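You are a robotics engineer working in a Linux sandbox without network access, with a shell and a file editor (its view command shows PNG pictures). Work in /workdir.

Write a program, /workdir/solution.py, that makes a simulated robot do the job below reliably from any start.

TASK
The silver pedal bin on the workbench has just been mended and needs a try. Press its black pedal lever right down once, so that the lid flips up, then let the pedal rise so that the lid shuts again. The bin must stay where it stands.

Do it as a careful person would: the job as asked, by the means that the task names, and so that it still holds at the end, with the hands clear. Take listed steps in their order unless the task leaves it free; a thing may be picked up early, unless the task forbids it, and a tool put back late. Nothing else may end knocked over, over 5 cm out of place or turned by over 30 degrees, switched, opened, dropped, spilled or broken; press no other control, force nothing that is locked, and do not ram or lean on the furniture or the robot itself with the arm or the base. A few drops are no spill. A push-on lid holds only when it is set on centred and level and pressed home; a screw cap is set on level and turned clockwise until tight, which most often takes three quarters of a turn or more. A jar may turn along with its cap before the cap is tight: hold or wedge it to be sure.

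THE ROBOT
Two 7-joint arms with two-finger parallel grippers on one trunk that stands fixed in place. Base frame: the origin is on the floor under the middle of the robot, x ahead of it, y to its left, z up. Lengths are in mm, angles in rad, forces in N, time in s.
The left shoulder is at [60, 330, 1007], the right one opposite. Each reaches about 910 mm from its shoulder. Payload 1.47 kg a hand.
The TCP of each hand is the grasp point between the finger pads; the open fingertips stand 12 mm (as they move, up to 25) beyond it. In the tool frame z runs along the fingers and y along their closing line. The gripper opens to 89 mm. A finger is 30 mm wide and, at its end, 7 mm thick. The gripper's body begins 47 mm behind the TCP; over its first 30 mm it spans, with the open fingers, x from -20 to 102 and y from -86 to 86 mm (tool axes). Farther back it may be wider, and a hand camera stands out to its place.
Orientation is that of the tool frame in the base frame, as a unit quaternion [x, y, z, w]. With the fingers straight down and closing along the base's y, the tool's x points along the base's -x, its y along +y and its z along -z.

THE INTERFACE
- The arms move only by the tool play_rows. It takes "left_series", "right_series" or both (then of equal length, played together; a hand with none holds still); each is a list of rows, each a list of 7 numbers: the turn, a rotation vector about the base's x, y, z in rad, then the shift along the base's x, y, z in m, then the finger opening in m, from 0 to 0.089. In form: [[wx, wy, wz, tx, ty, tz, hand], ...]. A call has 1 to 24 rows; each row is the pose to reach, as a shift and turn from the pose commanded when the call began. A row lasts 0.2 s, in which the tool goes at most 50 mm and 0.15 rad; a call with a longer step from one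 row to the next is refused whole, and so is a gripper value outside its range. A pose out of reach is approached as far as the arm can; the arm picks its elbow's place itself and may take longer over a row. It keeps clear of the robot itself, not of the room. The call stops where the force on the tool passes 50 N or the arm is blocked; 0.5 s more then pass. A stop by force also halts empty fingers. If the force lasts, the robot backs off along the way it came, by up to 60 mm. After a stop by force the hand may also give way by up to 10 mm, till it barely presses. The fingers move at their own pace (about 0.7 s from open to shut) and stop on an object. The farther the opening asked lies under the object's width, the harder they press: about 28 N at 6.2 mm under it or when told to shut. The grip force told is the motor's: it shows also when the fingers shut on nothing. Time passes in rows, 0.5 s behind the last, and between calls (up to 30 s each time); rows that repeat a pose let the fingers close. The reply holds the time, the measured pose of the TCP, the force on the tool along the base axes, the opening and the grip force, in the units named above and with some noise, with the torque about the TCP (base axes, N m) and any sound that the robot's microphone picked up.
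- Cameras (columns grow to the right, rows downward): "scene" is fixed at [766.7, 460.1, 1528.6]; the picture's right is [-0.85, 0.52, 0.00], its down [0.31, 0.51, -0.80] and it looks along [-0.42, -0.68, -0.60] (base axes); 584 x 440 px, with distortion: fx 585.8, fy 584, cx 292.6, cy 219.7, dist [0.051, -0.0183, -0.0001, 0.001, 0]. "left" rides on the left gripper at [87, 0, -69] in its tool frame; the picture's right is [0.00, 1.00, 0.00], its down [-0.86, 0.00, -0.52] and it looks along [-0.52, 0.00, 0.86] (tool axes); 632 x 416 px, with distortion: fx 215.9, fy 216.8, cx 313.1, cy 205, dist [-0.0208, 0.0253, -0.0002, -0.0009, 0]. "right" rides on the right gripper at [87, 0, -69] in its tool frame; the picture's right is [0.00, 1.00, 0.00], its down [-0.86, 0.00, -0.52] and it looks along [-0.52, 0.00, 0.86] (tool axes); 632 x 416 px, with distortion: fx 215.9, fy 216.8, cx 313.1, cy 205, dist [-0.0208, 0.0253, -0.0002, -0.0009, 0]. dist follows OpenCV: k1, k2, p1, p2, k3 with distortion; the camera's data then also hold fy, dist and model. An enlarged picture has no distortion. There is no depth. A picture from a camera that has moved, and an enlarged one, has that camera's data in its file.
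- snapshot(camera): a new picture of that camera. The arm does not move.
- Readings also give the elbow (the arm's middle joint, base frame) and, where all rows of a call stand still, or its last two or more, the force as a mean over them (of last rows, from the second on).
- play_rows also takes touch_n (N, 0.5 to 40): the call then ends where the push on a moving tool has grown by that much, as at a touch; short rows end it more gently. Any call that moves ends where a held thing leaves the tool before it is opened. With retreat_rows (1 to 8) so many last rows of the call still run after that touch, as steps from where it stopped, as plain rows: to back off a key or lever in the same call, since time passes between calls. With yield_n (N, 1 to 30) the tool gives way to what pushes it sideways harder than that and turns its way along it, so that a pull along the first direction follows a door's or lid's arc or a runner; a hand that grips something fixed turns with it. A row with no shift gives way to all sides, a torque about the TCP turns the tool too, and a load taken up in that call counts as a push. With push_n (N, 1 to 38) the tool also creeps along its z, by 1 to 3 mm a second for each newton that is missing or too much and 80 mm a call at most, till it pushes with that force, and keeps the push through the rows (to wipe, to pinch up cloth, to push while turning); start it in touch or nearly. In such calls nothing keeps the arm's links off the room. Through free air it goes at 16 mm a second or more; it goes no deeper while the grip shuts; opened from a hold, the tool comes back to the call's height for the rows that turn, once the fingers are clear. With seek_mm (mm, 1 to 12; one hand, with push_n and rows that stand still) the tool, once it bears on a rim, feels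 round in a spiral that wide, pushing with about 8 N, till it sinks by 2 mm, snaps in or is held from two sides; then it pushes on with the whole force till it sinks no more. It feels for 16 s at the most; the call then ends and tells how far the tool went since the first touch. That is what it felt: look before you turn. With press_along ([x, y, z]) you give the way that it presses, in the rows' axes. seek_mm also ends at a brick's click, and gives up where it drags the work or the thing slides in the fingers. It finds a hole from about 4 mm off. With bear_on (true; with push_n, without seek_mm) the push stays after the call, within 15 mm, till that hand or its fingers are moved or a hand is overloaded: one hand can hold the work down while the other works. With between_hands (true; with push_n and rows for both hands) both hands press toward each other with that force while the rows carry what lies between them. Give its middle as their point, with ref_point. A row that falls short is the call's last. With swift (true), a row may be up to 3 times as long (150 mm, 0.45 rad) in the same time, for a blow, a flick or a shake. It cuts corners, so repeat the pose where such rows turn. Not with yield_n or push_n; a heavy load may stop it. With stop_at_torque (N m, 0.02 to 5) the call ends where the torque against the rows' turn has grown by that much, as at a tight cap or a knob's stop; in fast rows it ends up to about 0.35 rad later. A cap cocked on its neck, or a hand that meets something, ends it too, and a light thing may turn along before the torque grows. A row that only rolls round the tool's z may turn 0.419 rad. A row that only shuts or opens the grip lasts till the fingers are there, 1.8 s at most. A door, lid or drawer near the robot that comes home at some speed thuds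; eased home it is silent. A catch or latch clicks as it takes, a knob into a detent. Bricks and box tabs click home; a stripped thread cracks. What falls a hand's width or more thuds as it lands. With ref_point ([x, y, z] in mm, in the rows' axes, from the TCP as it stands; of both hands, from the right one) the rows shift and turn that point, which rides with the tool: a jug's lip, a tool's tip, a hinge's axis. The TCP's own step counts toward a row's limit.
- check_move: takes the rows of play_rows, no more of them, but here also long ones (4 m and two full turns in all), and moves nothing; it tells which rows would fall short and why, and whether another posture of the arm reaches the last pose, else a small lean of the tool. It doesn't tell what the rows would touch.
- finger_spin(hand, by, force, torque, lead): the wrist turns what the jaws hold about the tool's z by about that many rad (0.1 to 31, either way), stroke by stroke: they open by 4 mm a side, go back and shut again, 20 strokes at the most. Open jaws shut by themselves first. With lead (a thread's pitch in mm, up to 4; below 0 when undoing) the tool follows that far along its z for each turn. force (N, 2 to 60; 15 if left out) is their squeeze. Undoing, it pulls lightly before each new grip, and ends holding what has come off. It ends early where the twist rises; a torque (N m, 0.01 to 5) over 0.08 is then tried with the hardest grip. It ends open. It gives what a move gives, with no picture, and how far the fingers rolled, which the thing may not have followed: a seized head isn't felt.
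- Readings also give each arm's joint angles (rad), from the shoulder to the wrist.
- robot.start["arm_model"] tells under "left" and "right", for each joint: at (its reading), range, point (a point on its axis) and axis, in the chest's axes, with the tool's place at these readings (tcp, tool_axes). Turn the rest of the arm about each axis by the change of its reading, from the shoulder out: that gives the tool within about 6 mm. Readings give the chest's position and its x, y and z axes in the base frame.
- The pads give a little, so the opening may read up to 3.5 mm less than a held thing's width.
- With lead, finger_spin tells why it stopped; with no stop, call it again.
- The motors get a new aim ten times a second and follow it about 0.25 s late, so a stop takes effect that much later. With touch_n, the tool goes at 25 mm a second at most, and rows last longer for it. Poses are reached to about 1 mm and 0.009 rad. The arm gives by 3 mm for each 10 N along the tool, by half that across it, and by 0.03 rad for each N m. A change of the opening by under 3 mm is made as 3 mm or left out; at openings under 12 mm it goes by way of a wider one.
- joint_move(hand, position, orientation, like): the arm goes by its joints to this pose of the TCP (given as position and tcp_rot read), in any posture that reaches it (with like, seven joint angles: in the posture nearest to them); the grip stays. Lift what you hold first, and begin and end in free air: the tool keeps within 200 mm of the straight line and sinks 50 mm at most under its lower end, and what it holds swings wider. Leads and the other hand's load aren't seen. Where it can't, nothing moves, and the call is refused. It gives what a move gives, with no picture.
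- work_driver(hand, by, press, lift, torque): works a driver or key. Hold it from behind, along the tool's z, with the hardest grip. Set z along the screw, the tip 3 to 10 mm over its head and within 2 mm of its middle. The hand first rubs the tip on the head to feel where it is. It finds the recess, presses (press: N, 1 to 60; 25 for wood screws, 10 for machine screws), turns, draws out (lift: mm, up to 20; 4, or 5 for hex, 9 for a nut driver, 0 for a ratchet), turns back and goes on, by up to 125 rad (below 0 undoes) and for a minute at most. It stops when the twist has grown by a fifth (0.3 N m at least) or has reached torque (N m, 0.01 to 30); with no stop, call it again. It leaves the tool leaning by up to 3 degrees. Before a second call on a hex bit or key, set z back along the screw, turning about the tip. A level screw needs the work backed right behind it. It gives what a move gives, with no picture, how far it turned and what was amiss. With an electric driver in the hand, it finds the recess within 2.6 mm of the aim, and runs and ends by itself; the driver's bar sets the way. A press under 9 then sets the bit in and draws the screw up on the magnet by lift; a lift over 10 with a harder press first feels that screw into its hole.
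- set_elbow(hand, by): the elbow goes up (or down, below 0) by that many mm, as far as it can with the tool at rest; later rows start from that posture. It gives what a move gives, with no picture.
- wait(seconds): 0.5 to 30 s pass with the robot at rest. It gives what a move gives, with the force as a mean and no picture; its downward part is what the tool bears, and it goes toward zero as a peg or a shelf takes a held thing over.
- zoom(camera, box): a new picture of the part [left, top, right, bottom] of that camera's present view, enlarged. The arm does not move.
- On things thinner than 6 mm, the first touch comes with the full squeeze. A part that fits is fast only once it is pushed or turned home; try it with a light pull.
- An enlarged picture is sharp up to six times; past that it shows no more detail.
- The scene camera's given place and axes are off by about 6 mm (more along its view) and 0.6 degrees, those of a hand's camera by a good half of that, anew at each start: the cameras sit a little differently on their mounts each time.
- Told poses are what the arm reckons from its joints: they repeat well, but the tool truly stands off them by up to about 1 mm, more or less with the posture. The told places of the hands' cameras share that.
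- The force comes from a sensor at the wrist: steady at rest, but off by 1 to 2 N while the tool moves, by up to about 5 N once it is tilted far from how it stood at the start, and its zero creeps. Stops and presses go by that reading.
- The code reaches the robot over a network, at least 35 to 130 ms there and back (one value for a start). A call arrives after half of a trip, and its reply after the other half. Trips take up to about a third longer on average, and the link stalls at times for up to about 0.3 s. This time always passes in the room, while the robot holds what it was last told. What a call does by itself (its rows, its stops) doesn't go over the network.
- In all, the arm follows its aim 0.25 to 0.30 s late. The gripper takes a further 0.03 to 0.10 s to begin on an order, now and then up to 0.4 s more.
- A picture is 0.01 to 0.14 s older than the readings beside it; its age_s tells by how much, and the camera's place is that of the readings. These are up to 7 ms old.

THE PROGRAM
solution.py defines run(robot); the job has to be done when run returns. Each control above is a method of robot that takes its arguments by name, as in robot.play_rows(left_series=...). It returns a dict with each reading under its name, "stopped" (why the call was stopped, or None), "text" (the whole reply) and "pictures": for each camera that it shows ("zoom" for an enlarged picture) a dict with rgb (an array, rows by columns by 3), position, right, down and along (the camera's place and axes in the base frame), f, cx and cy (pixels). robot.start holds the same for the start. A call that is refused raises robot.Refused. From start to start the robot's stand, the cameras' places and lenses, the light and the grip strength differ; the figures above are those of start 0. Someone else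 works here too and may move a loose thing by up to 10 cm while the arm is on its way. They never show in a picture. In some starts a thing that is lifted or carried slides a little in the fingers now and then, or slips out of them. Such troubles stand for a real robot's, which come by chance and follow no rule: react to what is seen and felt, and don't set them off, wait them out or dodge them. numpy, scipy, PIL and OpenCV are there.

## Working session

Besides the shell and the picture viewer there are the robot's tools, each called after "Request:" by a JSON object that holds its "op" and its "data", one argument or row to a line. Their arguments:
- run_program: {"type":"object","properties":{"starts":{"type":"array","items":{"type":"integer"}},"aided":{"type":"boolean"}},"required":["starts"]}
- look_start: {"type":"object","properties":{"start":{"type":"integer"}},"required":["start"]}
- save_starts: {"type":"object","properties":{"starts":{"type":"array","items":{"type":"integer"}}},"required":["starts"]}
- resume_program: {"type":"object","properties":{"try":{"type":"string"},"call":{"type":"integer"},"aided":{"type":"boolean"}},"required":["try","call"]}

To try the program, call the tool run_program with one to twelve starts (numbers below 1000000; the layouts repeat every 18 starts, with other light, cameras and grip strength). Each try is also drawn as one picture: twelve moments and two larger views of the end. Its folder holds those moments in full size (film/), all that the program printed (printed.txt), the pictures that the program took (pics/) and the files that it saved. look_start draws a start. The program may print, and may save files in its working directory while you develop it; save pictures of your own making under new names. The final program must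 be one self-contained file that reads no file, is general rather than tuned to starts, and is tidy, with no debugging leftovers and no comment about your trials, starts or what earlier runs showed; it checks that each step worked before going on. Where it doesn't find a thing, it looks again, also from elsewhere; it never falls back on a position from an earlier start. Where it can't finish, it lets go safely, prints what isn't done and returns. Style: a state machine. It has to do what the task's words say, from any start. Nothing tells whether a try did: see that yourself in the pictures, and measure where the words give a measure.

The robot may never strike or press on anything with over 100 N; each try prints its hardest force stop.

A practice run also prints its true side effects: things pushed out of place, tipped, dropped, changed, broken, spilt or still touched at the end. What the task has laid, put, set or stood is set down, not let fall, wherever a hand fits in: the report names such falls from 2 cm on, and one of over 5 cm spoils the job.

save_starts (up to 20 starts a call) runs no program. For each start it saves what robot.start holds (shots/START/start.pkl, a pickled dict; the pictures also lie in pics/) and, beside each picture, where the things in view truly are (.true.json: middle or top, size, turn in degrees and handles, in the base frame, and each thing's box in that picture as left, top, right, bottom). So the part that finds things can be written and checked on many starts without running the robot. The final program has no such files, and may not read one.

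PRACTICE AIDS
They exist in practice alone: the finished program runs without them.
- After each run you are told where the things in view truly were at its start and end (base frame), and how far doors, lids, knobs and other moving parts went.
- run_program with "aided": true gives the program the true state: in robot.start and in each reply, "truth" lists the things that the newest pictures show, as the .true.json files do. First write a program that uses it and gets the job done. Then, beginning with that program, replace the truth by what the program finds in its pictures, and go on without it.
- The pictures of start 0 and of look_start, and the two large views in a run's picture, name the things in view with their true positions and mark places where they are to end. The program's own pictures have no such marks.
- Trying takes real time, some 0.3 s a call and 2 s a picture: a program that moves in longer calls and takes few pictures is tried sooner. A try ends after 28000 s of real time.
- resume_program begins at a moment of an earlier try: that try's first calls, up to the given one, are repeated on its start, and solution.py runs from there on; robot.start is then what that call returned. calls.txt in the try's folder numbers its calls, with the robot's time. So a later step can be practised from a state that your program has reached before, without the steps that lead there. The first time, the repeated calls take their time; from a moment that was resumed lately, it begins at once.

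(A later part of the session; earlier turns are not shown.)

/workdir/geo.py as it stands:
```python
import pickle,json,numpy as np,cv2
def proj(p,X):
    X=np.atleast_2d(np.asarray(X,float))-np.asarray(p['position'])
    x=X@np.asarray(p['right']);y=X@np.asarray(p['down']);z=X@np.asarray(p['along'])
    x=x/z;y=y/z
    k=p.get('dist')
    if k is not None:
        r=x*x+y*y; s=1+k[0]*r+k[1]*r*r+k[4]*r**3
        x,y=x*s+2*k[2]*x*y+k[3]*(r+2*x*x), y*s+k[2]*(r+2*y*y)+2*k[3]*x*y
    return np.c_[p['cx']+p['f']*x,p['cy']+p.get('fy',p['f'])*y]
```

View /workdir/pics/a.png

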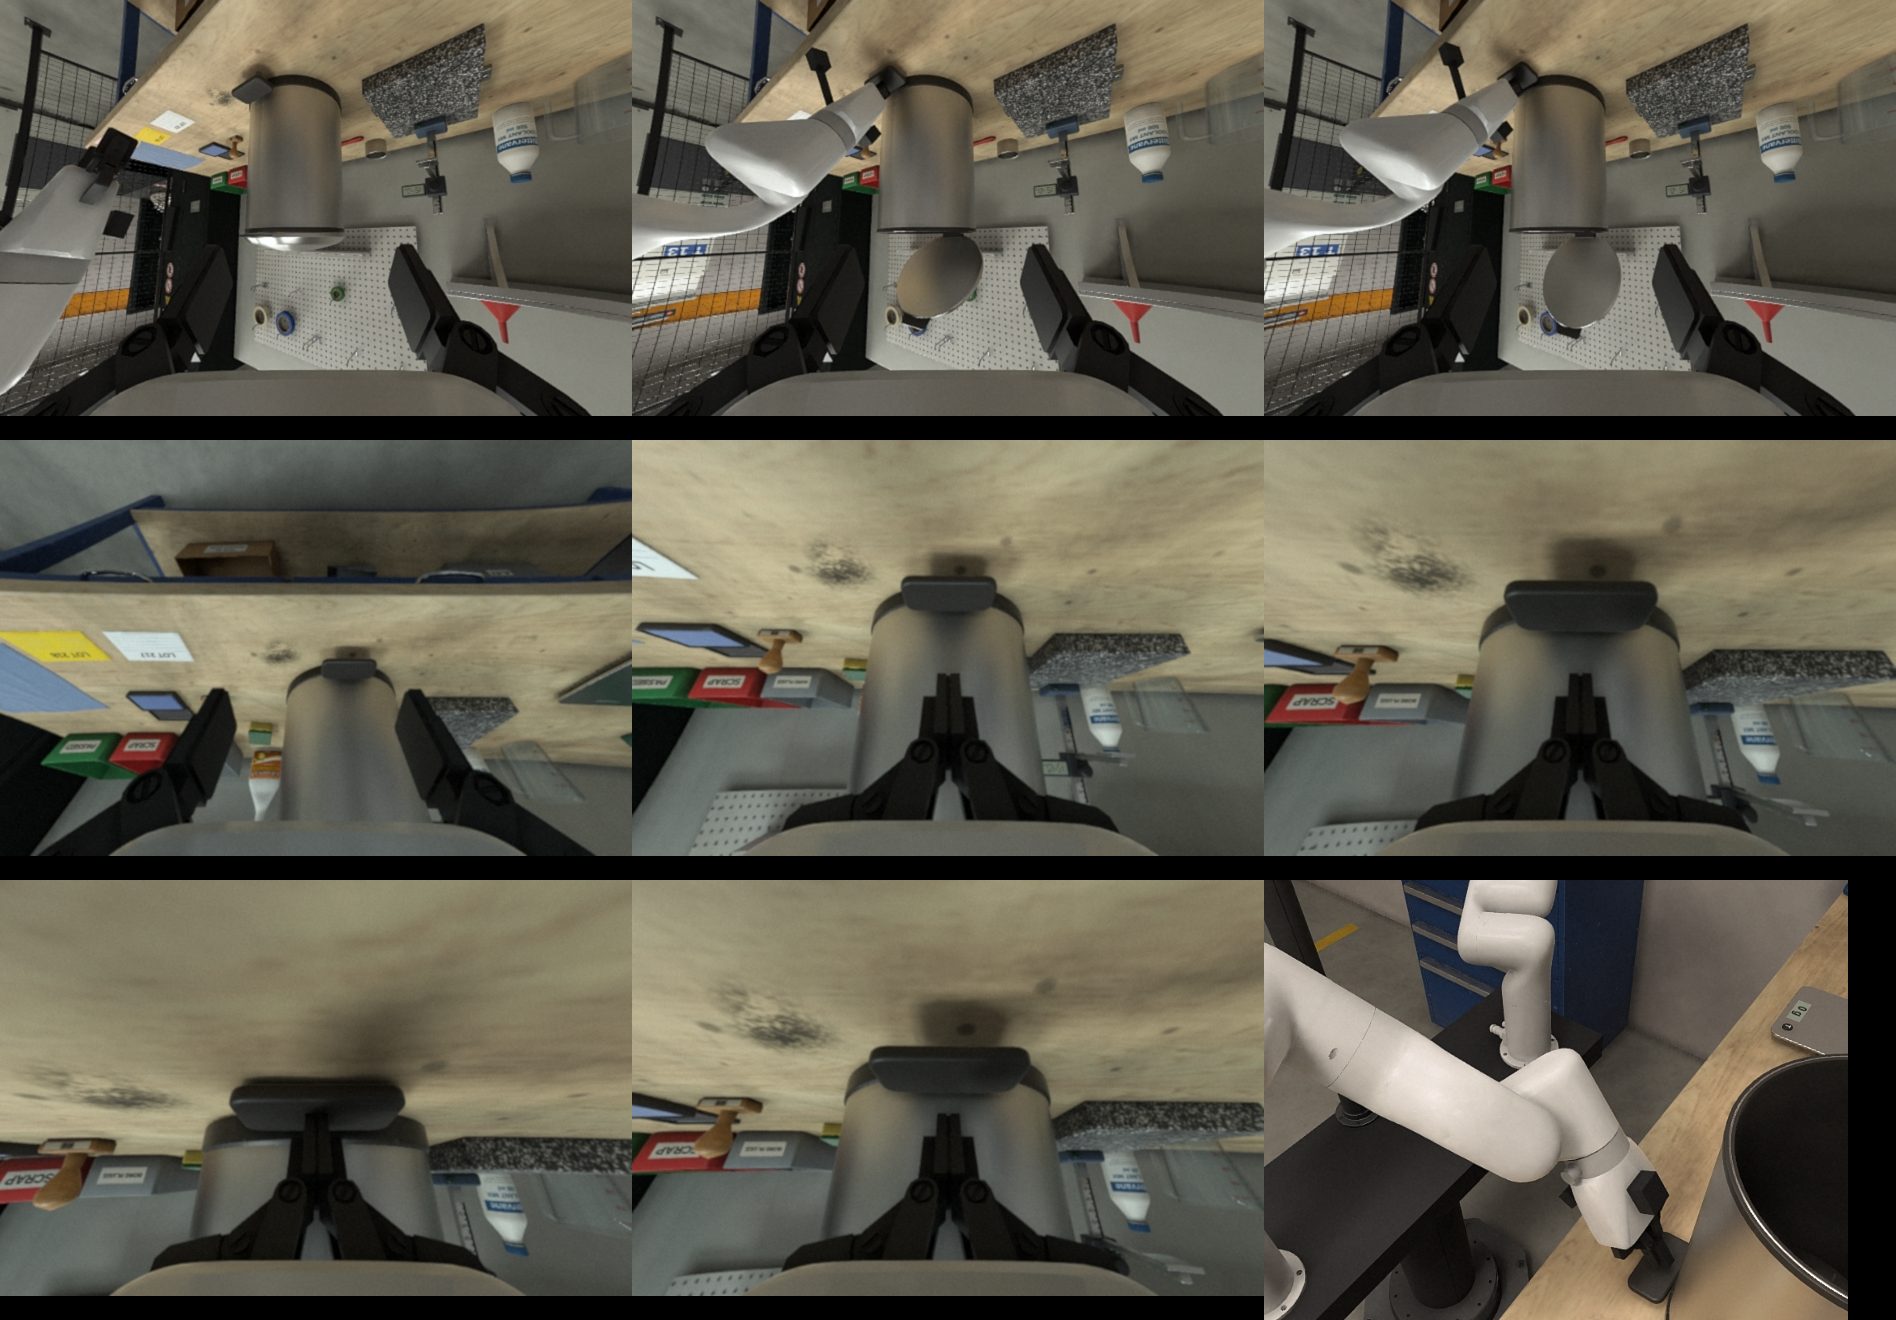

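```bash
cd /workdir; cp solution.py probe1.py; cat > solution.py <<'E'
import numpy as np, pickle
from scipy.spatial.transform import Rotation as R
DOWN=R.from_quat([0,1,0,0])
def lean(t,yaw=0): return R.from_euler('z',yaw,degrees=True)*R.from_euler('y',-t,degrees=True)*DOWN
def run(robot):
    st={'r':robot.start}; log=[]
    P=np.array([t for t in robot.start['truth'] if t['name']=='pedal'][0]['centre'],float)
    def rows(h,pos,rot,w,n=None):
        r=st['r'];p0=np.array(r[h+'_position']);r0=R.from_quat(r[h+'_tcp_rot'])
        d=(np.array(pos)-p0)/1000;v=(rot*r0.inv()).as_rotvec()
        m=int(np.ceil(max(np.linalg.norm(d)/.035,np.linalg.norm(v)/.11,1)))
        n=n or m
        return [[*(v*k/n),*(d*k/n),w] for k in range(1,n+1)]
    def go(**k):
        n=max(len(rows(h,*v)) for h,v in k.items())
        r=robot.play_rows(**{h+'_series':rows(h,*v,n=n) for h,v in k.items()});st['r']=r
        for h in k: print(h,r[h+'_position'],np.round(np.array(r[h+'_position'])-k[h][0],1),r[h+'_joint angles'],r['stopped'])
        robot.wait(seconds=.5)
    def snap(c,tag):
        p=robot.snapshot(camera=c)['pictures'][c];log.append((tag,c,p));return p
    def zoom(c,p,X,half,tag):
        d=X-p['position'];z=d@p['along'];u=p['cx']+p['f']*(d@p['right'])/z;v=p['cy']+p['f']*(d@p['down'])/z
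        h=half*p['f']/z
        b=[int(max(u-1.5*h,0)),int(max(v-h,0)),int(min(u+1.5*h,631)),int(min(v+h,415))]
        log.append((tag,c,robot.zoom(camera=c,box=b)['pictures']['zoom']))
    go(left=([350,230,1250],lean(45,-25),.089),right=([350,-230,1250],lean(45,25),.089))
    for c in('left','right'):
        p=snap(c,'survey');zoom(c,p,P+[60,0,0],110,'zped');zoom(c,p,P+[120,0,330],110,'zlid')
    snap('scene','survey')
    T=lean(35);tip=T.apply([15,0,25]);C=np.array([P[0]-10,P[1],944.])
    h='left' if P[1]>0 else 'right'
    for tag,o in(('far',[-130,0,110]),('near',[-50,0,70]),('hover',[0,0,30])):
        go(**{h:(C-tip+o,T,0)});p=snap(h,tag)
    go(**{h:(C-tip+[-130,0,110],T,0)})
    pickle.dump((P,log),open('log.pkl','wb'))
E
```

```text
(no output)
```

Request:
{"op": "run_program", "data": {
  "starts": [0,1,5],
  "aided": true
}}

```text
start 0: the program ran to its end; ended at 16 s after 20 calls; force stops 0; side effects: none; picture: runs/005_start0/film.png
truly, at the start (base frame, mm): pedal middle [655.0, -30.0, 939.0], turned to -0.0 degrees (shut 0.0, open 6.0)
truly, at the end (base frame, mm): pedal middle [655.0, -30.0, 939.0], turned to -0.0 degrees (shut 0.0, open 6.0); pedal bin middle [805.0, -30.0, 1072.0], turned -90.0 degrees; pedal bin lid middle [804.0, -30.0, 1263.0], turned to -0.0 degrees (shut 0.0, open 94.0); index card middle [640.0, -390.0, 901.0], turned -91.0 degrees; middle workbench drawer middle [768.0, 170.0, 776.0], slid to 0.0 (shut 0.0, open 515.0)
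truly, parts that move: pedal turns from 0 (shut) to 6 (open) degrees: -0 at the start, -0 to -0 on the way, -0 at the end; pedal bin lid turns from 0 (shut) to 94 (open) degrees: -0 at the start, -0 to -0 on the way, -0 at the end; middle workbench drawer slides from 0 (shut) to 515 (open) mm: 0 at the start, 0 to 0 on the way, 0 at the end
left [349.9, 229.7, 1249.7] [-0.1 -0.3 -0.3] [1.162, -1.171, -0.29, 2.288, -0.648, 1.286, -2.681] None
right [350.3, -229.5, 1249.5] [ 0.3  0.5 -0.5] [1.117, -1.157, -0.284, 2.288, -0.609, 1.262, -2.709] None
right [512.9, -30.3, 1083.4] [-0.  -0.3  0.3] [1.08, -0.131, -0.353, 2.032, -0.6, 0.841, -2.101] None
right [593.0, -30.6, 1042.8] [ 0.1 -0.6 -0.3] [0.991, 0.117, -0.419, 1.901, -0.463, 0.665, -2.255] None
right [642.7, -30.1, 1003.1] [-0.2 -0.1  0. ] [0.951, 0.304, -0.461, 1.805, -0.326, 0.555, -2.365] None
right [512.9, -29.3, 1083.4] [-0.   0.7  0.3] [1.107, -0.133, -0.377, 2.032, -0.607, 0.838, -2.1] None

start 1: the program ran to its end; ended at 15 s after 20 calls; force stops 0; side effects: none; picture: runs/005_start1/film.png
truly, at the start (base frame, mm): pedal middle [605.0, 20.0, 939.0], turned to -0.0 degrees (shut 0.0, open 6.0); index card middle [590.0, -340.0, 901.0], turned -91.0 degrees; pedal bin lid middle [754.0, 20.0, 1263.0], turned to -0.0 degrees (shut 0.0, open 94.0)
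truly, at the end (base frame, mm): pedal middle [605.0, 20.0, 939.0], turned to -0.0 degrees (shut 0.0, open 6.0); pedal bin middle [755.0, 20.0, 1072.0], turned -90.0 degrees; pedal bin lid middle [754.0, 20.0, 1263.0], turned to -0.0 degrees (shut 0.0, open 94.0); index card middle [590.0, -340.0, 901.0], turned -91.0 degrees; middle workbench drawer middle [718.0, 220.0, 776.0], slid to 0.0 (shut 0.0, open 515.0)
truly, parts that move: pedal turns from 0 (shut) to 6 (open) degrees: -0 at the start, -0 to -0 on the way, -0 at the end; pedal bin lid turns from 0 (shut) to 94 (open) degrees: -0 at the start, -0 to -0 on the way, -0 at the end; middle workbench drawer slides from 0 (shut) to 515 (open) mm: 0 at the start, 0 to 0 on the way, 0 at the end
left [349.7, 229.9, 1249.7] [-0.3 -0.1 -0.3] [1.255, -1.197, -0.302, 2.278, -0.714, 1.34, -2.627] None
right [349.9, -229.4, 1249.8] [-0.1  0.6 -0.2] [1.119, -1.154, -0.281, 2.285, -0.611, 1.269, -2.71] None
left [463.4, 20.7, 1082.7] [ 0.5  0.7 -0.4] [1.267, -0.239, -0.417, 2.112, -0.691, 0.93, -1.967] None
left [543.1, 20.2, 1043.3] [0.2 0.2 0.2] [1.196, -0.002, -0.525, 2.014, -0.578, 0.712, -2.105] None
left [592.8, 19.2, 1004.0] [-0.1 -0.8  0.9] [1.11, 0.187, -0.541, 1.943, -0.449, 0.567, -2.213] None
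left [462.5, 20.0, 1082.4] [-0.4  0.  -0.7] [1.325, -0.25, -0.463, 2.117, -0.716, 0.934, -1.948] None

start 5: the program ran to its end; ended at 15 s after 20 calls; force stops 0; side effects: none; picture: runs/005_start5/film.png
truly, at the start (base frame, mm): pedal middle [555.0, -30.0, 939.0], turned to -0.0 degrees (shut 0.0, open 6.0); pedal bin lid middle [704.0, -30.0, 1263.0], turned to -0.0 degrees (shut 0.0, open 94.0); index card middle [540.0, -390.0, 901.0], turned -91.0 degrees; pedal bin middle [705.0, -30.0, 1072.0], turned -90.0 degrees
truly, at the end (base frame, mm): pedal middle [555.0, -30.0, 939.0], turned to -0.0 degrees (shut 0.0, open 6.0); pedal bin middle [705.0, -30.0, 1072.0], turned -90.0 degrees; pedal bin lid middle [704.0, -30.0, 1263.0], turned to -0.0 degrees (shut 0.0, open 94.0); index card middle [540.0, -390.0, 901.0], turned -91.0 degrees; middle workbench drawer middle [668.0, 170.0, 776.0], slid to 0.0 (shut 0.0, open 515.0)
truly, parts that move: pedal turns from 0 (shut) to 6 (open) degrees: -0 at the start, -0 to -0 on the way, -0 at the end; pedal bin lid turns from 0 (shut) to 94 (open) degrees: -0 at the start, -0 to -0 on the way, -0 at the end; middle workbench drawer slides from 0 (shut) to 515 (open) mm: 0 at the start, 0 to 0 on the way, 0 at the end
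left [349.6, 230.1, 1249.5] [-0.4  0.1 -0.5] [0.941, -1.122, -0.244, 2.306, -0.471, 1.183, -2.833] None
right [349.5, -229.6, 1249.5] [-0.5  0.4 -0.5] [1.005, -1.136, -0.26, 2.302, -0.525, 1.21, -2.782] None
right [413.1, -30.0, 1083.4] [0.2 0.  0.3] [0.864, -0.356, 0.021, 2.238, -0.574, 0.93, -1.983] None
right [494.1, -30.3, 1043.4] [ 1.2 -0.3  0.3] [0.794, -0.147, -0.068, 2.166, -0.621, 0.735, -2.035] None
right [542.5, -30.6, 1002.6] [-0.4 -0.6 -0.5] [0.747, 0.017, -0.11, 2.103, -0.625, 0.609, -2.059] None
right [412.5, -30.0, 1083.9] [-0.4  0.   0.8] [0.843, -0.361, 0.038, 2.244, -0.572, 0.922, -1.984] None
```

```bash
cd /workdir; cat > ov.py <<'E'
from geo import *
from PIL import Image
def rr(a,b,r,n=6):
    o=[]
    for k,(sx,sy) in enumerate([(1,1),(-1,1),(-1,-1),(1,-1)]):
        for t in np.linspace(0,np.pi/2,n)+k*np.pi/2: o.append([sx*(a-r)+r*np.cos(t),sy*(b-r)+r*np.sin(t)])
    return np.array(o)
out=[]
for run in ['005_start1','005_start5']:
    P,log=pickle.load(open(f'runs/{run}/log.pkl','rb'))
    for tag,c,p in log:
        print(tag,c,p['rgb'].shape,p['f'],list(p))
        if (tag,c) in [('zped','left'),('zlid','left')] or tag=='hover':
            im=(255*(p['rgb']/255.)**0.7).astype(np.uint8).copy()
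            def D(X,col):
                for u in proj(p,X): cv2.circle(im,(int(round(u[0])),int(round(u[1]))),0,col,-1)
            o=rr(25,45,10)
            for z in(5,-5): D(np.c_[o,np.full(len(o),z)]+P,(255,0,0))
            t=np.linspace(np.pi/2,3*np.pi/2,61)
            for z,r in((900,127),(920,127),(1235,127),(1249,127)): D(np.c_[P[0]+150+r*np.cos(t),P[1]+r*np.sin(t),np.full(len(t),z)],(0,255,0))
            out.append(cv2.copyMakeBorder(im,0,440-im.shape[0],0,640-im.shape[1],0))
Image.fromarray(np.vstack([np.hstack(out[:3]),np.hstack(out[3:])])).save('pics/a.png')
E
python3 ov.py | head -8
```

```text
survey left (416, 632, 3) 215.9 ['position', 'right', 'down', 'along', 'f', 'cx', 'cy', 'fy', 'dist', 'model', 'age_s', 'rgb']
zped left (415, 632, 3) 1017.4 ['position', 'right', 'down', 'along', 'f', 'cx', 'cy', 'age_s', 'rgb']
zlid left (415, 632, 3) 971.5 ['position', 'right', 'down', 'along', 'f', 'cx', 'cy', 'age_s', 'rgb']
survey right (416, 632, 3) 215.9 ['position', 'right', 'down', 'along', 'f', 'cx', 'cy', 'fy', 'dist', 'model', 'age_s', 'rgb']
zped right (415, 632, 3) 1052.5 ['position', 'right', 'down', 'along', 'f', 'cx', 'cy', 'age_s', 'rgb']
zlid right (415, 632, 3) 1004.3 ['position', 'right', 'down', 'along', 'f', 'cx', 'cy', 'age_s', 'rgb']
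survey scene (440, 584, 3) 585.8 ['position', 'right', 'down', 'along', 'f', 'cx', 'cy', 'fy', 'dist', 'model', 'age_s', 'rgb']
far left (416, 632, 3) 215.9 ['position', 'right', 'down', 'along', 'f', 'cx', 'cy', 'fy', 'dist', 'model', 'age_s', 'rgb']
```

View /workdir/pics/a.png

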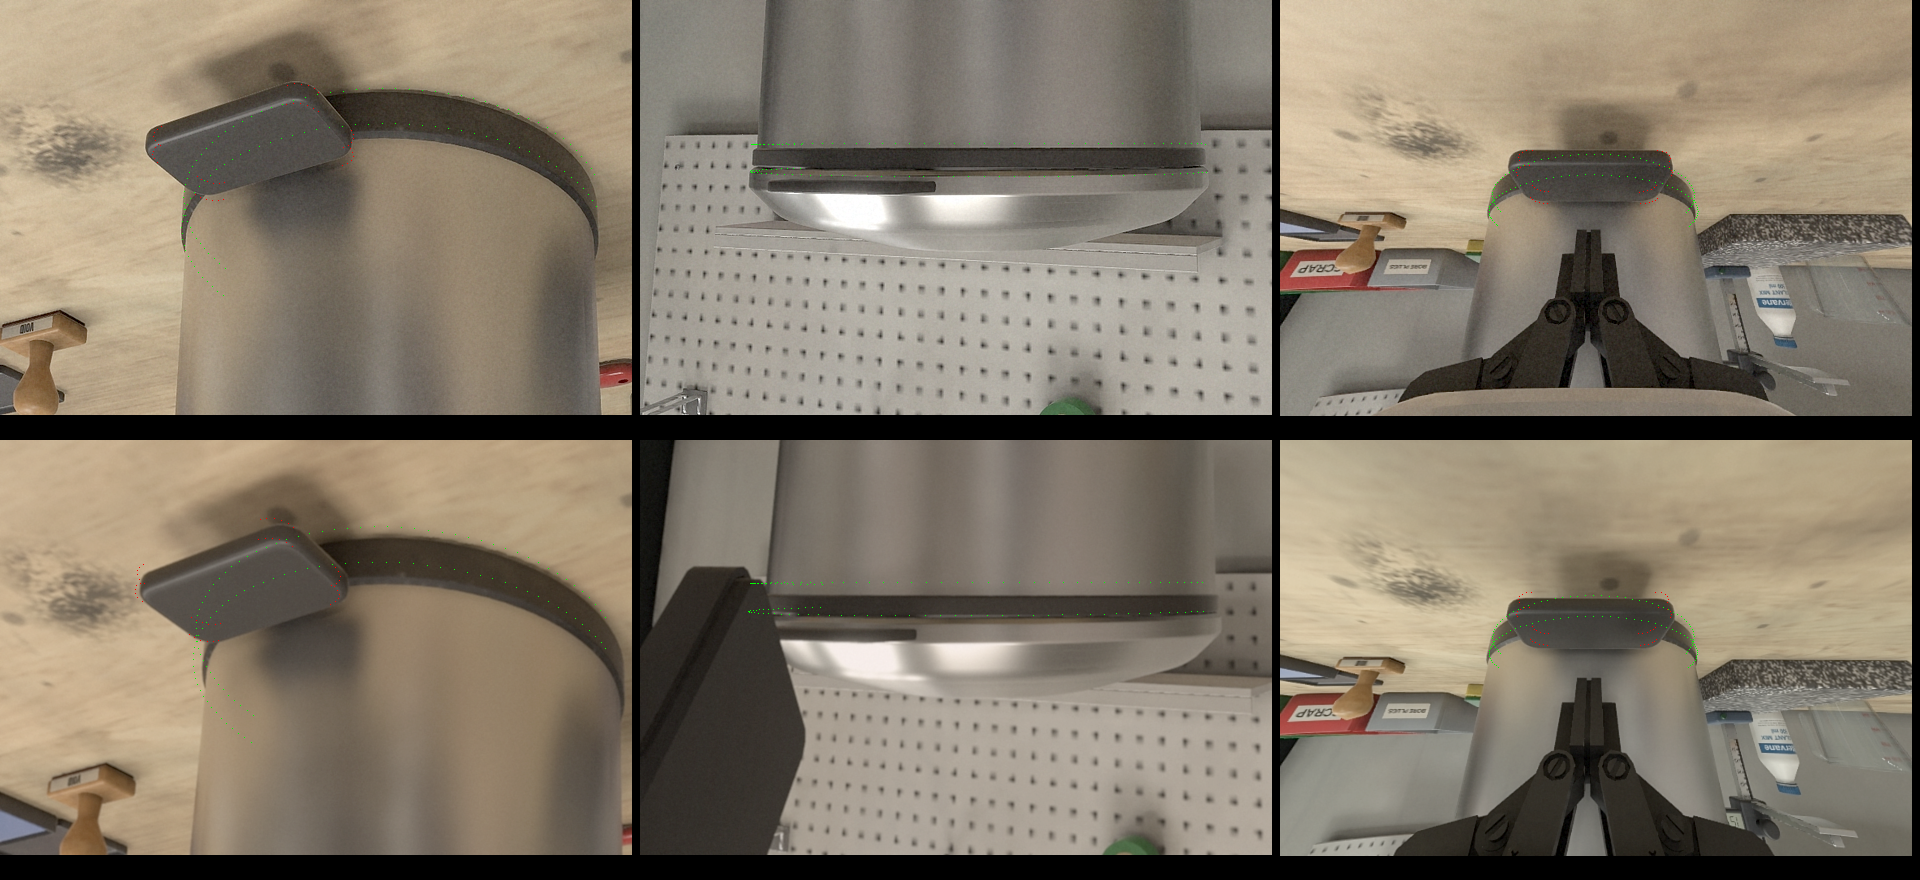

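```bash
cd /workdir; cp solution.py probe2.py; cat > solution.py <<'E'
"""Try a pedal bin: press its pedal right down once, see the lid flip up, and ease it shut.

Both hand cameras find the bin by fitting its shape. One hand then presses the pedal with
its shut fingertips, leaning away from the bin's wall, while the other watches the lid.
Lengths are in mm and forces in N. A pose of the bin is [x, y, z, yaw] of its pedal plate.
"""
import cv2
import numpy as np
from scipy.ndimage import map_coordinates
from scipy.spatial.transform import Rotation

# The bin's shape in the pedal's frame: origin in the middle of the plate, x toward the bin.
PLATE_HALF = np.array([25.0, 45.0, 4.0])
PLATE_CORNER = 10.0
PLATE_TOP = 5.0
BIN_AXIS = 150.0
BIN_RADIUS = 126.0
FOOT_RING = (-39.0, -13.0)
LID_HEIGHT = 310.0
LID_DOME = 30.0

# The hands.
SIDE = {"left": 1.0, "right": -1.0}
OPEN, SHUT = 0.089, 0.0
FINGERTIP = np.array([15.0, 0.0, 25.0])  # edge of the shut fingertips that presses, tool frame
PRESS_LEAN = np.radians(35)

# Survey poses of the left hand (the right one mirrors them): position, lean, turn in degrees.
SURVEYS = [((350, 230, 1250), 45, -25), ((330, 150, 1180), 35, -10),
           ((350, 300, 1320), 35, -10), ((300, 200, 1300), 55, -20)]
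SEARCH_BOX = ((420, 900), (-450, 450), (720, 1120))

# Places of the fingertips in the pedal's frame.
PRESS_POINT = np.array([-10.0, 0.0, PLATE_TOP])
WAY_IN = [PRESS_POINT + offset for offset in ([-130, 0, 110], [-50, 0, 70], [0, 0, 25])]

MIN_PLATE_FIT, MIN_RING_FIT = 0.45, 0.3
GUARD_FORCE, TOUCH_FORCE, MAX_PRESS_FORCE = 6.0, 3.0, 35.0
PRESS_STEP, MIN_STROKE, MAX_STROKE = 3.0, 15.0, 45.0
RISE_PER_ROW = 0.8
LID_UP = 45.0
MAX_APPROACHES = 5


# ---------------------------------------------------------------- seeing

def to_base(poses, points):
    """Points of the pedal's frame in the base frame; poses [..., 4] broadcast over points."""
    poses, points = np.asarray(poses, float), np.asarray(points, float)
    cos, sin = np.cos(poses[..., 3]), np.sin(poses[..., 3])
    x, y, z = np.moveaxis(points, -1, 0)
    return np.stack([poses[..., 0] + cos * x - sin * y,
                     poses[..., 1] + sin * x + cos * y,
                     poses[..., 2] + z], axis=-1)


def to_pedal(poses, point):
    """A point of the base frame in the pedal's frame of each pose."""
    x, y, z = np.moveaxis(point - poses[..., :3], -1, 0)
    cos, sin = np.cos(poses[..., 3]), np.sin(poses[..., 3])
    return np.stack([cos * x + sin * y, cos * y - sin * x, z], axis=-1)


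class View:
    """One picture, as log brightness, with its camera."""

    def __init__(self, picture):
        self.camera = picture
        self.position = np.asarray(picture["position"], float)
        self.axes = np.array([picture["right"], picture["down"], picture["along"]], float)
        grey = picture["rgb"].astype(np.float32).mean(axis=2)
        self.shade = cv2.GaussianBlur(np.log(grey + 8.0), (0, 0), 0.7)

    def project(self, points):
        """Columns and rows of base-frame points; far off the picture where not in view."""
        camera = self.camera
        x, y, z = np.moveaxis((points - self.position) @ self.axes.T, -1, 0)
        ahead = z > 0.3 * np.hypot(x, y)
        z = np.where(ahead, z, np.inf)
        x, y = x / z, y / z
        k1, k2, p1, p2, k3 = camera.get("dist", np.zeros(5))
        r2 = x * x + y * y
        radial = 1 + r2 * (k1 + r2 * (k2 + r2 * k3))
        x, y = (x * radial + 2 * p1 * x * y + p2 * (r2 + 2 * x * x),
                y * radial + 2 * p2 * x * y + p1 * (r2 + 2 * y * y))
        return (np.where(ahead, camera["cx"] + camera["f"] * x, -1e4),
                np.where(ahead, camera["cy"] + camera.get("fy", camera["f"]) * y, -1e4))

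    def sample(self, image, points):
        """The image's values at base-frame points, NaN where they are not in the picture."""
        columns, rows = self.project(points)
        return map_coordinates(image, [rows, columns], order=1, cval=np.nan)

    def hull(self, points):
        """Mask of the convex hull of base-frame points."""
        mask = np.zeros(self.shade.shape, np.uint8)
        pixels = np.round(np.stack(self.project(points), axis=-1)).astype(np.int32)
        cv2.fillConvexPoly(mask, cv2.convexHull(pixels), 1)
        return mask > 0


def plate_outline():
    """Points round the pedal plate, and their outward normals."""
    half = PLATE_HALF[:2]
    points, normals = [], []
    for sign in (-1, 1):
        for along in np.linspace(-1, 1, 8) * (half[1] - PLATE_CORNER):
            points.append([sign * half[0], along, 0])
            normals.append([sign, 0, 0])
        for along in np.linspace(-1, 1, 5) * (half[0] - PLATE_CORNER):
            points.append([along, sign * half[1], 0])
            normals.append([0, sign, 0])
        for other in (-1, 1):
            corner = np.array([sign, other])
            points.append([*(corner * (half - PLATE_CORNER * (1 - 0.5 ** 0.5))), 0])
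            normals.append([*(corner * 0.5 ** 0.5), 0])
    return np.array(points, float), np.array(normals, float)


def ring_outline():
    """Points on both edges of the foot ring, the wall's normals there, and ways off the ring."""
    angles = np.radians(np.arange(80, 281, 10))
    radial = np.stack([np.cos(angles), np.sin(angles), 0 * angles], axis=-1)
    points = [BIN_RADIUS * radial + [BIN_AXIS, 0, height] for height in FOOT_RING]
    off = [np.tile([0.0, 0.0, sign], (len(angles), 1)) for sign in (-1, 1)]
    return np.vstack(points), np.vstack([radial, radial]), np.vstack(off)


PLATE_POINTS, PLATE_NORMALS = plate_outline()
RING_POINTS, RING_NORMALS, RING_OFF = ring_outline()


def edge_contrast(view, poses, points, offsets):
    """From -1 to 1: how much brighter the picture is just outside edge points than inside."""
    outside = view.sample(view.shade, to_base(poses, points + offsets))
    inside = view.sample(view.shade, to_base(poses, points - offsets))
    return np.nan_to_num(np.tanh((outside - inside) / 0.3))


def shape_fit(view, poses, margin):
    """How well the black plate and the black foot ring show at each of these poses."""
    poses = np.atleast_2d(poses)[:, None, :]
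    eye = to_pedal(poses, view.position)

    side_shows = ((eye - PLATE_POINTS) * PLATE_NORMALS).sum(axis=-1) > 0
    silhouette = PLATE_POINTS + np.where(side_shows, -1, 1)[..., None] * [0, 0, PLATE_HALF[2]]
    plate = edge_contrast(view, poses, silhouette, margin * PLATE_NORMALS).mean(axis=1)

    sight = eye - RING_POINTS
    facing = (sight * RING_NORMALS).sum(axis=-1) > 0.1 * np.linalg.norm(sight, axis=-1)
    rise = np.maximum(sight[..., 2:], 1.0)
    at_plate = RING_POINTS - sight * RING_POINTS[:, 2:] / rise
    shows = facing & (np.abs(at_plate[..., :2]) > PLATE_HALF[:2] + 5).any(axis=-1)
    ring = edge_contrast(view, poses, RING_POINTS, 1.5 * margin * RING_OFF)
    return plate, (ring * shows).sum(axis=1) / np.maximum(shows.sum(axis=1), 6)


def total_fit(views, poses, margin):
    fits = [shape_fit(view, poses, margin) for view in views]
    return np.mean([plate + 0.6 * ring for plate, ring in fits], axis=0)


def refine(views, pose, margins):
    """The best fitting pose near this one, by the cross-entropy method."""
    random = np.random.default_rng(0)
    unit = np.array([1.0, 1.0, 1.0, 0.008])
    for margin in margins:
        spread = np.diag((1.5 * margin * unit) ** 2)
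        for _ in range(7):
            poses = random.multivariate_normal(pose, spread, 400)
            best = poses[np.argsort(-total_fit(views, poses, margin))[:40]]
            spread = (best - pose).T @ (best - pose) / len(best) + np.diag((0.1 * unit) ** 2)
            pose = best.mean(axis=0)
    return pose


def shows_bin(views, pose):
    """Whether every view shows the plate and the foot ring at this pose."""
    fits = np.array([shape_fit(view, pose, 4.0) for view in views])[..., 0]
    print("DBG fit", np.round(pose, 2), np.round(fits, 2).tolist())
    return bool((fits >= [MIN_PLATE_FIT, MIN_RING_FIT]).all())


def find_bin(views):
    """Search the whole space before the robot for the bin; its pose, or None."""
    axes = [np.arange(low, high, 7.0) for low, high in SEARCH_BOX]
    places = np.stack(np.meshgrid(*axes), axis=-1).reshape(-1, 3)
    kernel = cv2.getStructuringElement(cv2.MORPH_ELLIPSE, (41, 41))
    for view in views:
        darkness = cv2.morphologyEx(view.shade, cv2.MORPH_BLACKHAT, kernel)
        places = places[view.sample(darkness, places) > 0.3]
    if not len(places):
        return None
    poses, fits = [], []
    for yaw in np.radians(np.arange(-60, 61, 12)):
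        turned = np.column_stack([places, np.full(len(places), yaw)])
        for chunk in np.array_split(turned, len(turned) // 4000 + 1):
            poses.append(chunk)
            fits.append(total_fit(views, chunk, 7.0))
    poses, fits = np.vstack(poses), np.concatenate(fits)
    found = []
    while len(found) < 3 and len(poses):
        best = poses[np.argmax(fits)]
        found.append(refine(views, best, (6.0, 4.0)))
        apart = np.linalg.norm(poses[:, :3] - best[:3], axis=1) > 30
        poses, fits = poses[apart], fits[apart]
    pose = found[int(np.argmax(total_fit(views, np.array(found), 4.0)))]
    return pose if shows_bin(views, pose) else None


def track_bin(view, pose):
    """The bin's pose in a close view, given about where it is; None if it isn't there."""
    pose = refine([view], pose, (5.0, 3.0, 2.0))
    return pose if shows_bin([view], pose) else None


def lid_points(pose, degrees):
    """The rim and the crown of the lid, swung up about its rear hinge, in the base frame."""
    turns = np.linspace(0, 2 * np.pi, 36, endpoint=False)
    circle = np.stack([np.cos(turns), np.sin(turns), 0 * turns], axis=-1) * BIN_RADIUS
    lid = np.vstack([circle, 0.5 * circle + [0, 0, LID_DOME]]) - [BIN_RADIUS, 0, 0]
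    swung = Rotation.from_euler("y", degrees, degrees=True).apply(lid)
    return to_base(pose, swung + [BIN_AXIS + BIN_RADIUS, 0, LID_HEIGHT])


def changed_pixels(before, now):
    """Mask of what differs between two pictures of a camera at rest."""
    difference = now.shade - before.shade
    difference -= np.median(difference)
    return cv2.GaussianBlur(np.abs(difference), (0, 0), 1.5) > 0.06


def lid_angle(before, now, pose):
    """How many degrees the lid stands open, given a picture of it shut; 0 if none shows."""
    changed = changed_pixels(before, now)
    angles = np.arange(0, 101, 2)
    masks = [now.hull(lid_points(pose, angle)) for angle in angles]
    changed &= np.any(masks, axis=0) & ~masks[0]
    overlap = [(changed & mask).sum() / max((changed | mask & ~masks[0]).sum(), 1)
               for mask in masks]
    print("DBG lid", np.round(max(overlap), 2), angles[np.argmax(overlap)])
    return float(angles[np.argmax(overlap)]) if max(overlap) > 0.3 else 0.0


def lid_is_shut(before, now, pose):
    """Whether the lid looks as it did when it was shut."""
    zone = now.hull(np.vstack([lid_points(pose, 0), lid_points(pose, 5)]))
    print("DBG shut", zone.sum(), changed_pixels(before, now)[zone].mean())
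    return bool(zone.any() and changed_pixels(before, now)[zone].mean() < 0.15)


# ---------------------------------------------------------------- moving

def leaning(lean, yaw):
    """Tool orientation: fingers down, leant forward by lean, then turned about the vertical."""
    return Rotation.from_euler("yz", [np.pi - lean, yaw])


class Arms:
    """The robot's controls in terms of poses, with the newest readings."""

    def __init__(self, robot):
        self.robot = robot
        self.readings = robot.start

    def position(self, hand):
        return np.array(self.readings[f"{hand}_position"], float)

    def rotation(self, hand):
        return Rotation.from_quat(self.readings[f"{hand}_tcp_rot"])

    def fingertip(self, hand):
        return self.position(hand) + self.rotation(hand).apply(FINGERTIP)

    def upward_force(self, hand):
        mean = self.readings.get(f"{hand}_mean force")
        return (self.readings[f"{hand}_wrist_force"] if mean is None else mean)[2]

    def view(self, hand):
        return View(self.robot.snapshot(camera=hand)["pictures"][hand])

    def rest(self, seconds):
        self.readings = self.robot.wait(seconds=seconds)

    def play(self, series, **options):
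        """Play rows, given by hand; False if the call was stopped."""
        series = {f"{hand}_series": np.asarray(rows).tolist() for hand, rows in series.items()}
        self.readings = self.robot.play_rows(**series, **options)
        print("DBG", self.readings["time"], [(self.readings[h[:-7] + "_position"], self.readings[h[:-7] + "_wrist_force"]) for h in series], self.readings["stopped"], [l for l in self.readings["text"].split("\n") if "heard" in l])
        return not self.readings["stopped"]

    def move(self, goals, **options):
        """Go straight to (position, rotation, opening), given by hand; True on arrival."""
        ways = {hand: np.concatenate([(rotation * self.rotation(hand).inv()).as_rotvec(),
                                      (position - self.position(hand)) / 1000])
                for hand, (position, rotation, _) in goals.items()}
        count = max(max(np.linalg.norm(way[:3]) / 0.1, np.linalg.norm(way[3:]) / 0.03)
                    for way in ways.values())
        count = int(np.clip(np.ceil(count), 2, 22))
        shares = np.minimum(np.arange(1, count + 3) / count, 1.0)
        series = {hand: [[*(share * way), goals[hand][2]] for share in shares]
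                  for hand, way in ways.items()}
        return self.play(series, **options) and all(
            np.linalg.norm(goal[0] - self.position(hand)) < 5 for hand, goal in goals.items())

    def shift_up(self, hand, heights, **options):
        """Take the shut hand through these heights over its commanded place, one a row."""
        return self.play({hand: [[0, 0, 0, 0, 0, z / 1000, SHUT] for z in heights]}, **options)


# ---------------------------------------------------------------- the job

class PedalBinTrial:
    """State machine: each state does one step, checks it, and returns the next state."""

    def __init__(self, robot):
        self.arms = Arms(robot)
        self.pose = None          # of the bin
        self.presser = None
        self.watcher = None
        self.lid_before = None    # the watcher's picture of the shut lid
        self.near_bin = False     # the pressing hand is on its way in, or there
        self.depth = 0.0          # commanded depth under the first touch
        self.pressed = False
        self.approaches = 0
        self.faults = []

    def run(self):
        state = self.survey
        while state is not None:
            try:
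                state = state()
            except self.arms.robot.Refused as refusal:
                state = self.after_refusal(state, refusal)
        if not self.pressed:
            self.faults.append("the pedal was not pressed, so the lid was not tried")
        if self.faults:
            print("Not done: " + "; ".join(self.faults) + ".")
        else:
            print("Done: the pedal went right down once, the lid flipped up and shut again.")

    def after_refusal(self, state, refusal):
        self.faults.append(f"a call was refused in the step '{state.__name__}' ({refusal})")
        if state in (self.release, self.withdraw):
            return self.withdraw if state == self.release else None
        return self.release if self.depth > 0 else self.withdraw

    def fingertips_to(self, point, **options):
        """Bring the presser's fingertips to a point of the pedal's frame."""
        rotation = leaning(PRESS_LEAN, self.pose[3])
        position = to_base(self.pose, point) - rotation.apply(FINGERTIP)
        return self.arms.move({self.presser: (position, rotation, SHUT)}, **options)

    def back_out(self):
        """Take the presser up and back from the bin; True when it is clear."""
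        if self.near_bin:
            self.near_bin = not self.fingertips_to(WAY_IN[0])
        return not self.near_bin

    def survey(self):
        """Find the bin with both hand cameras, from one viewpoint after another."""
        for (x, y, z), lean, turn in SURVEYS:
            self.arms.move({
                hand: (np.array([x, side * y, z]), leaning(*np.radians([lean, side * turn])), OPEN)
                for hand, side in SIDE.items()})
            self.pose = find_bin([self.arms.view(hand) for hand in SIDE])
            if self.pose is not None:
                return self.take_posts
        self.faults.append("the bin was not found")
        return None

    def take_posts(self):
        """The nearer hand goes before the pedal; the other one aims its camera at the lid."""
        self.presser, self.watcher = ("left", "right") if self.pose[1] > 0 else ("right", "left")
        lid = to_base(self.pose, [BIN_AXIS, 0, LID_HEIGHT])
        post = np.array([min(lid[0] - 380, 400), self.pose[1] + SIDE[self.watcher] * 250, lid[2] + 40])
        aim = leaning(np.radians(55), np.arctan2(lid[1] - post[1], lid[0] - post[0]))
        self.arms.move({self.watcher: (post, aim, OPEN)})
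        return self.approach if self.fingertips_to(WAY_IN[0]) else self.start_over

    def approach(self):
        """Come over the pedal in guarded stages, finding it anew at each."""
        for point in WAY_IN[1:]:
            pose = track_bin(self.arms.view(self.presser), self.pose)
            if pose is None:
                return self.start_over
            self.pose, self.near_bin = pose, True
            if not self.fingertips_to(point, touch_n=GUARD_FORCE):
                return self.start_over
        return self.aim

    def aim(self):
        """Keep a picture of the shut lid, and make sure the fingertips are over the pedal."""
        for _ in range(3):
            self.lid_before = self.arms.view(self.watcher)
            pose = track_bin(self.arms.view(self.presser), self.pose)
            if pose is None:
                break
            self.pose = pose
            miss = to_pedal(pose, self.arms.fingertip(self.presser)) - WAY_IN[-1]
            if np.linalg.norm(miss[:2]) < 3:
                return self.touch
            if not self.fingertips_to(WAY_IN[-1], touch_n=GUARD_FORCE):
                break
        return self.start_over

    def touch(self):
        """Lower the fingertips till they meet the pedal, at the height where it was seen."""
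        gap = to_pedal(self.pose, self.arms.fingertip(self.presser))[2] - PLATE_TOP
        heights = -np.linspace(0, gap + 12, 17)[1:]
        touched = not self.arms.shift_up(self.presser, heights, touch_n=TOUCH_FORCE)
        gap = to_pedal(self.pose, self.arms.fingertip(self.presser))[2] - PLATE_TOP
        print("DBG gap", gap)
        return self.press if touched and abs(gap) < 10 else self.start_over

    def start_over(self):
        """The pedal isn't where it was seen, or is not to be reached: back off and look again."""
        self.approaches += 1
        if self.back_out() and self.approaches < MAX_APPROACHES:
            return self.survey
        self.faults.append("the fingers could not be set on the pedal")
        return self.withdraw

    def press(self):
        """Push down step by step till the pedal has made its stroke and gives no further."""
        arms, hand = self.arms, self.presser
        top, zero = arms.position(hand)[2], arms.upward_force(hand)
        strokes, forces = [0.0], [0.0]
        while strokes[-1] < MAX_STROKE and forces[-1] < MAX_PRESS_FORCE and self.depth < 80:
            self.depth += PRESS_STEP
            free = arms.shift_up(hand, [-PRESS_STEP] * 3)
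            strokes.append(top - arms.position(hand)[2])
            forces.append(arms.upward_force(hand) - zero)
            self.pressed |= strokes[-1] > 5
            if strokes[-1] > MIN_STROKE and strokes[-1] - strokes[-3] < 1.5 \
                    and forces[-1] - forces[-3] > 4:
                print(f"The pedal is at its stop, {strokes[-1]:.0f} mm down, under {forces[-1]:.0f} N.")
                return self.check_open
            if not free:
                break
        self.faults.append(f"no end of the pedal's stroke was felt ({strokes[-1]:.0f} mm down, "
                           f"{forces[-1]:.0f} N)")
        return self.check_open

    def check_open(self):
        """With the pedal held down, see that the lid is up."""
        for _ in range(3):
            self.arms.rest(0.5)
            angle = lid_angle(self.lid_before, self.arms.view(self.watcher), self.pose)
            if angle >= LID_UP:
                print(f"The lid is up, at about {angle:.0f} degrees.")
                return self.release
        self.faults.append("the lid was not seen to flip up")
        return self.release

    def release(self):
        """Let the pedal rise slowly, so that the lid settles, and lift the fingers off it."""
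        while self.depth > -3:
            rows = min(24, int(np.ceil((self.depth + 4) / RISE_PER_ROW)))
            self.arms.shift_up(self.presser, RISE_PER_ROW * np.arange(1, rows + 1))
            self.depth -= RISE_PER_ROW * rows
        self.fingertips_to(WAY_IN[-1])
        return self.check_shut

    def check_shut(self):
        """See that the lid is shut, the pedal is up and the bin stands where it stood."""
        for _ in range(4):
            self.arms.rest(1.0)
            shut = lid_is_shut(self.lid_before, self.arms.view(self.watcher), self.pose)
            if shut:
                break
        else:
            self.faults.append("the lid was not seen to shut")
        pose = track_bin(self.arms.view(self.presser), self.pose)
        if pose is None or np.linalg.norm(pose[:3] - self.pose[:3]) > 8:
            self.faults.append("the pedal is not back where it was: it stuck, or the bin moved")
        return self.withdraw

    def withdraw(self):
        """End with the hands clear of the bin."""
        if not self.back_out():
            self.faults.append("the hand could not be drawn clear of the bin")
        return None


def run(robot):
    PedalBinTrial(robot).run()
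E
cat > t1.py <<'E'
import pickle,time,numpy as np,solution as S
print(S.leaning(np.radians(50),np.radians(-35)).as_quat())
for run in ['005_start0','005_start1','005_start5']:
    P,log=pickle.load(open(f'runs/{run}/log.pkl','rb'))
    V={(t,c):S.View(p) for t,c,p in log}
    t=time.time();pose=S.find_bin([V['survey','left'],V['survey','right']]);print(run,P,time.time()-t)
    for (t,c),v in V.items():
        if t in('far','near','hover'):
            t0=time.time();pose=S.track_bin(v,pose);print(t,np.round(pose[:3]-P,1),np.round(np.degrees(pose[3]),1),round(time.time()-t0,2))
log=pickle.load(open('runs/004_start2/log.pkl','rb'))
V={(t,c):S.View(p) for t,c,p in log}
pose=np.array([555,-30,939,0.])
for (t,c),v in V.items():
    if c=='left': print(t,S.lid_angle(V['hover','left'],v,pose),S.lid_is_shut(V['hover','left'],v,pose))
E
python3 t1.py
```

```text
[ 0.27253201  0.8643611  -0.12708376  0.4030582 ]
DBG fit [ 6.5653e+02 -2.7930e+01  9.4019e+02 -2.0000e-02] [[0.46, 0.93], [0.47, 0.88]]
005_start0 [655. -30. 939.] 13.834695816040039
DBG fit [667.5  -32.06 935.05  -0.  ] [[0.39, 0.96]]Traceback (most recent call last):
  File "/workdir/t1.py", line 9, in <module>
    t0=time.time();pose=S.track_bin(v,pose);print(t,np.round(pose[:3]-P,1),np.round(np.degrees(pose[3]),1),round(time.time()-t0,2))
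                                                             ~~~~^^^^
TypeError: 'NoneType' object is not subscriptable
```

```bash
cd /workdir; cat > t2.py <<'E'
import pickle,time,numpy as np,solution as S,cv2
from PIL import Image
out=[]
for run in ['005_start0','005_start1','005_start5']:
    P,log=pickle.load(open(f'runs/{run}/log.pkl','rb'))
    for t,c,p in log:
        if t in('far','near','hover') or (t,c)==('survey','left'):
            v=S.View(p);T=np.r_[P,0]
            pose=S.refine([v],T,(5,3,2))
            print(run,t,np.round(pose[:3]-P,1),np.round(np.degrees(pose[3]),1),[np.round(np.ravel(S.shape_fit(v,q,m)),2) for q in (T,pose) for m in (2,4)])
            u0,v0=v.project(P);z=np.linalg.norm(P-v.position);k=z/216*240/110
            M=np.array([[k,0,240-k*u0],[0,k,130-k*v0]])
            im=cv2.warpAffine(p['rgb'],M,(480,320),flags=cv2.INTER_CUBIC)
            for q,col in((T,(0,255,0)),(pose,(255,0,0))):
                for X in (S.PLATE_POINTS+[0,0,4],S.PLATE_POINTS-[0,0,4],S.RING_POINTS):
                    for a,b in zip(*v.project(S.to_base(q,X))):
                        w=M@[a,b,1];cv2.circle(im,(int(w[0]),int(w[1])),1,col,-1)
            out.append(im)
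Image.fromarray(np.vstack([np.hstack(out[i:i+4]) for i in (0,4,8)])).save('pics/a.png')
E
python3 t2.py
```

```text
005_start0 survey [-17.9  20.8  15.6] -6.4 [array([0.38, 0.66]), array([0.47, 0.81]), array([0.46, 0.84]), array([0.6 , 0.91])]
005_start0 far [12.5 -2.1 -4. ] -0.0 [array([0.1 , 0.34]), array([0.23, 0.65]), array([0.37, 0.91]), array([0.39, 0.96])]
005_start0 near [10.2 -1.8 -2.1] -0.1 [array([0.07, 0.14]), array([0.19, 0.38]), array([0.44, 0.9 ]), array([0.4 , 0.96])]
005_start0 hover [ 6.5 -1.3  0.8] 0.0 [array([0.2 , 0.08]), array([0.38, 0.35]), array([0.55, 0.92]), array([0.53, 0.96])]
005_start1 survey [-31.8  26.8  25. ] -7.8 [array([0.29, 0.77]), array([0.37, 0.83]), array([0.45, 0.85]), array([0.62, 0.92])]
005_start1 far [ 6.9 -2.9 -4.8] 0.0 [array([0.3 , 0.74]), array([0.37, 0.8 ]), array([0.4 , 0.94]), array([0.33, 0.97])]
005_start1 near [-7.6  0.4  5.3] -2.6 [array([0.29, 0.6 ]), array([0.43, 0.72]), array([0.51, 0.54]), array([0.48, 0.62])]
005_start1 hover [-0.  -2.7  0.4] -0.1 [array([0.32, 0.57]), array([0.51, 0.72]), array([0.52, 0.81]), array([0.53, 0.87])]
005_start5 survey [-9.7 16.1 13. ] -4.0 [array([0.35, 0.81]), array([0.45, 0.95]), array([0.38, 0.91]), array([0.49, 0.98])]
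005_start5 far [ 6.8 -2.4 -0.2] -0.1 [array([0.  , 0.31]), array([0.1 , 0.63]), array([0.46, 0.92]), array([0.43, 0.97])]
005_start5 near [ 7.3 -4.8 -1.7] 1.0 [array([0.11, 0.34]), array([0.21, 0.5 ]), array([0.43, 0.89]), array([0.35, 0.98])]
005_start5 hover [-0.8 -1.7  5.5] -0.3 [array([0.15, 0.14]), array([0.42, 0.27]), array([0.53, 0.83]), array([0.49, 0.91])]
```

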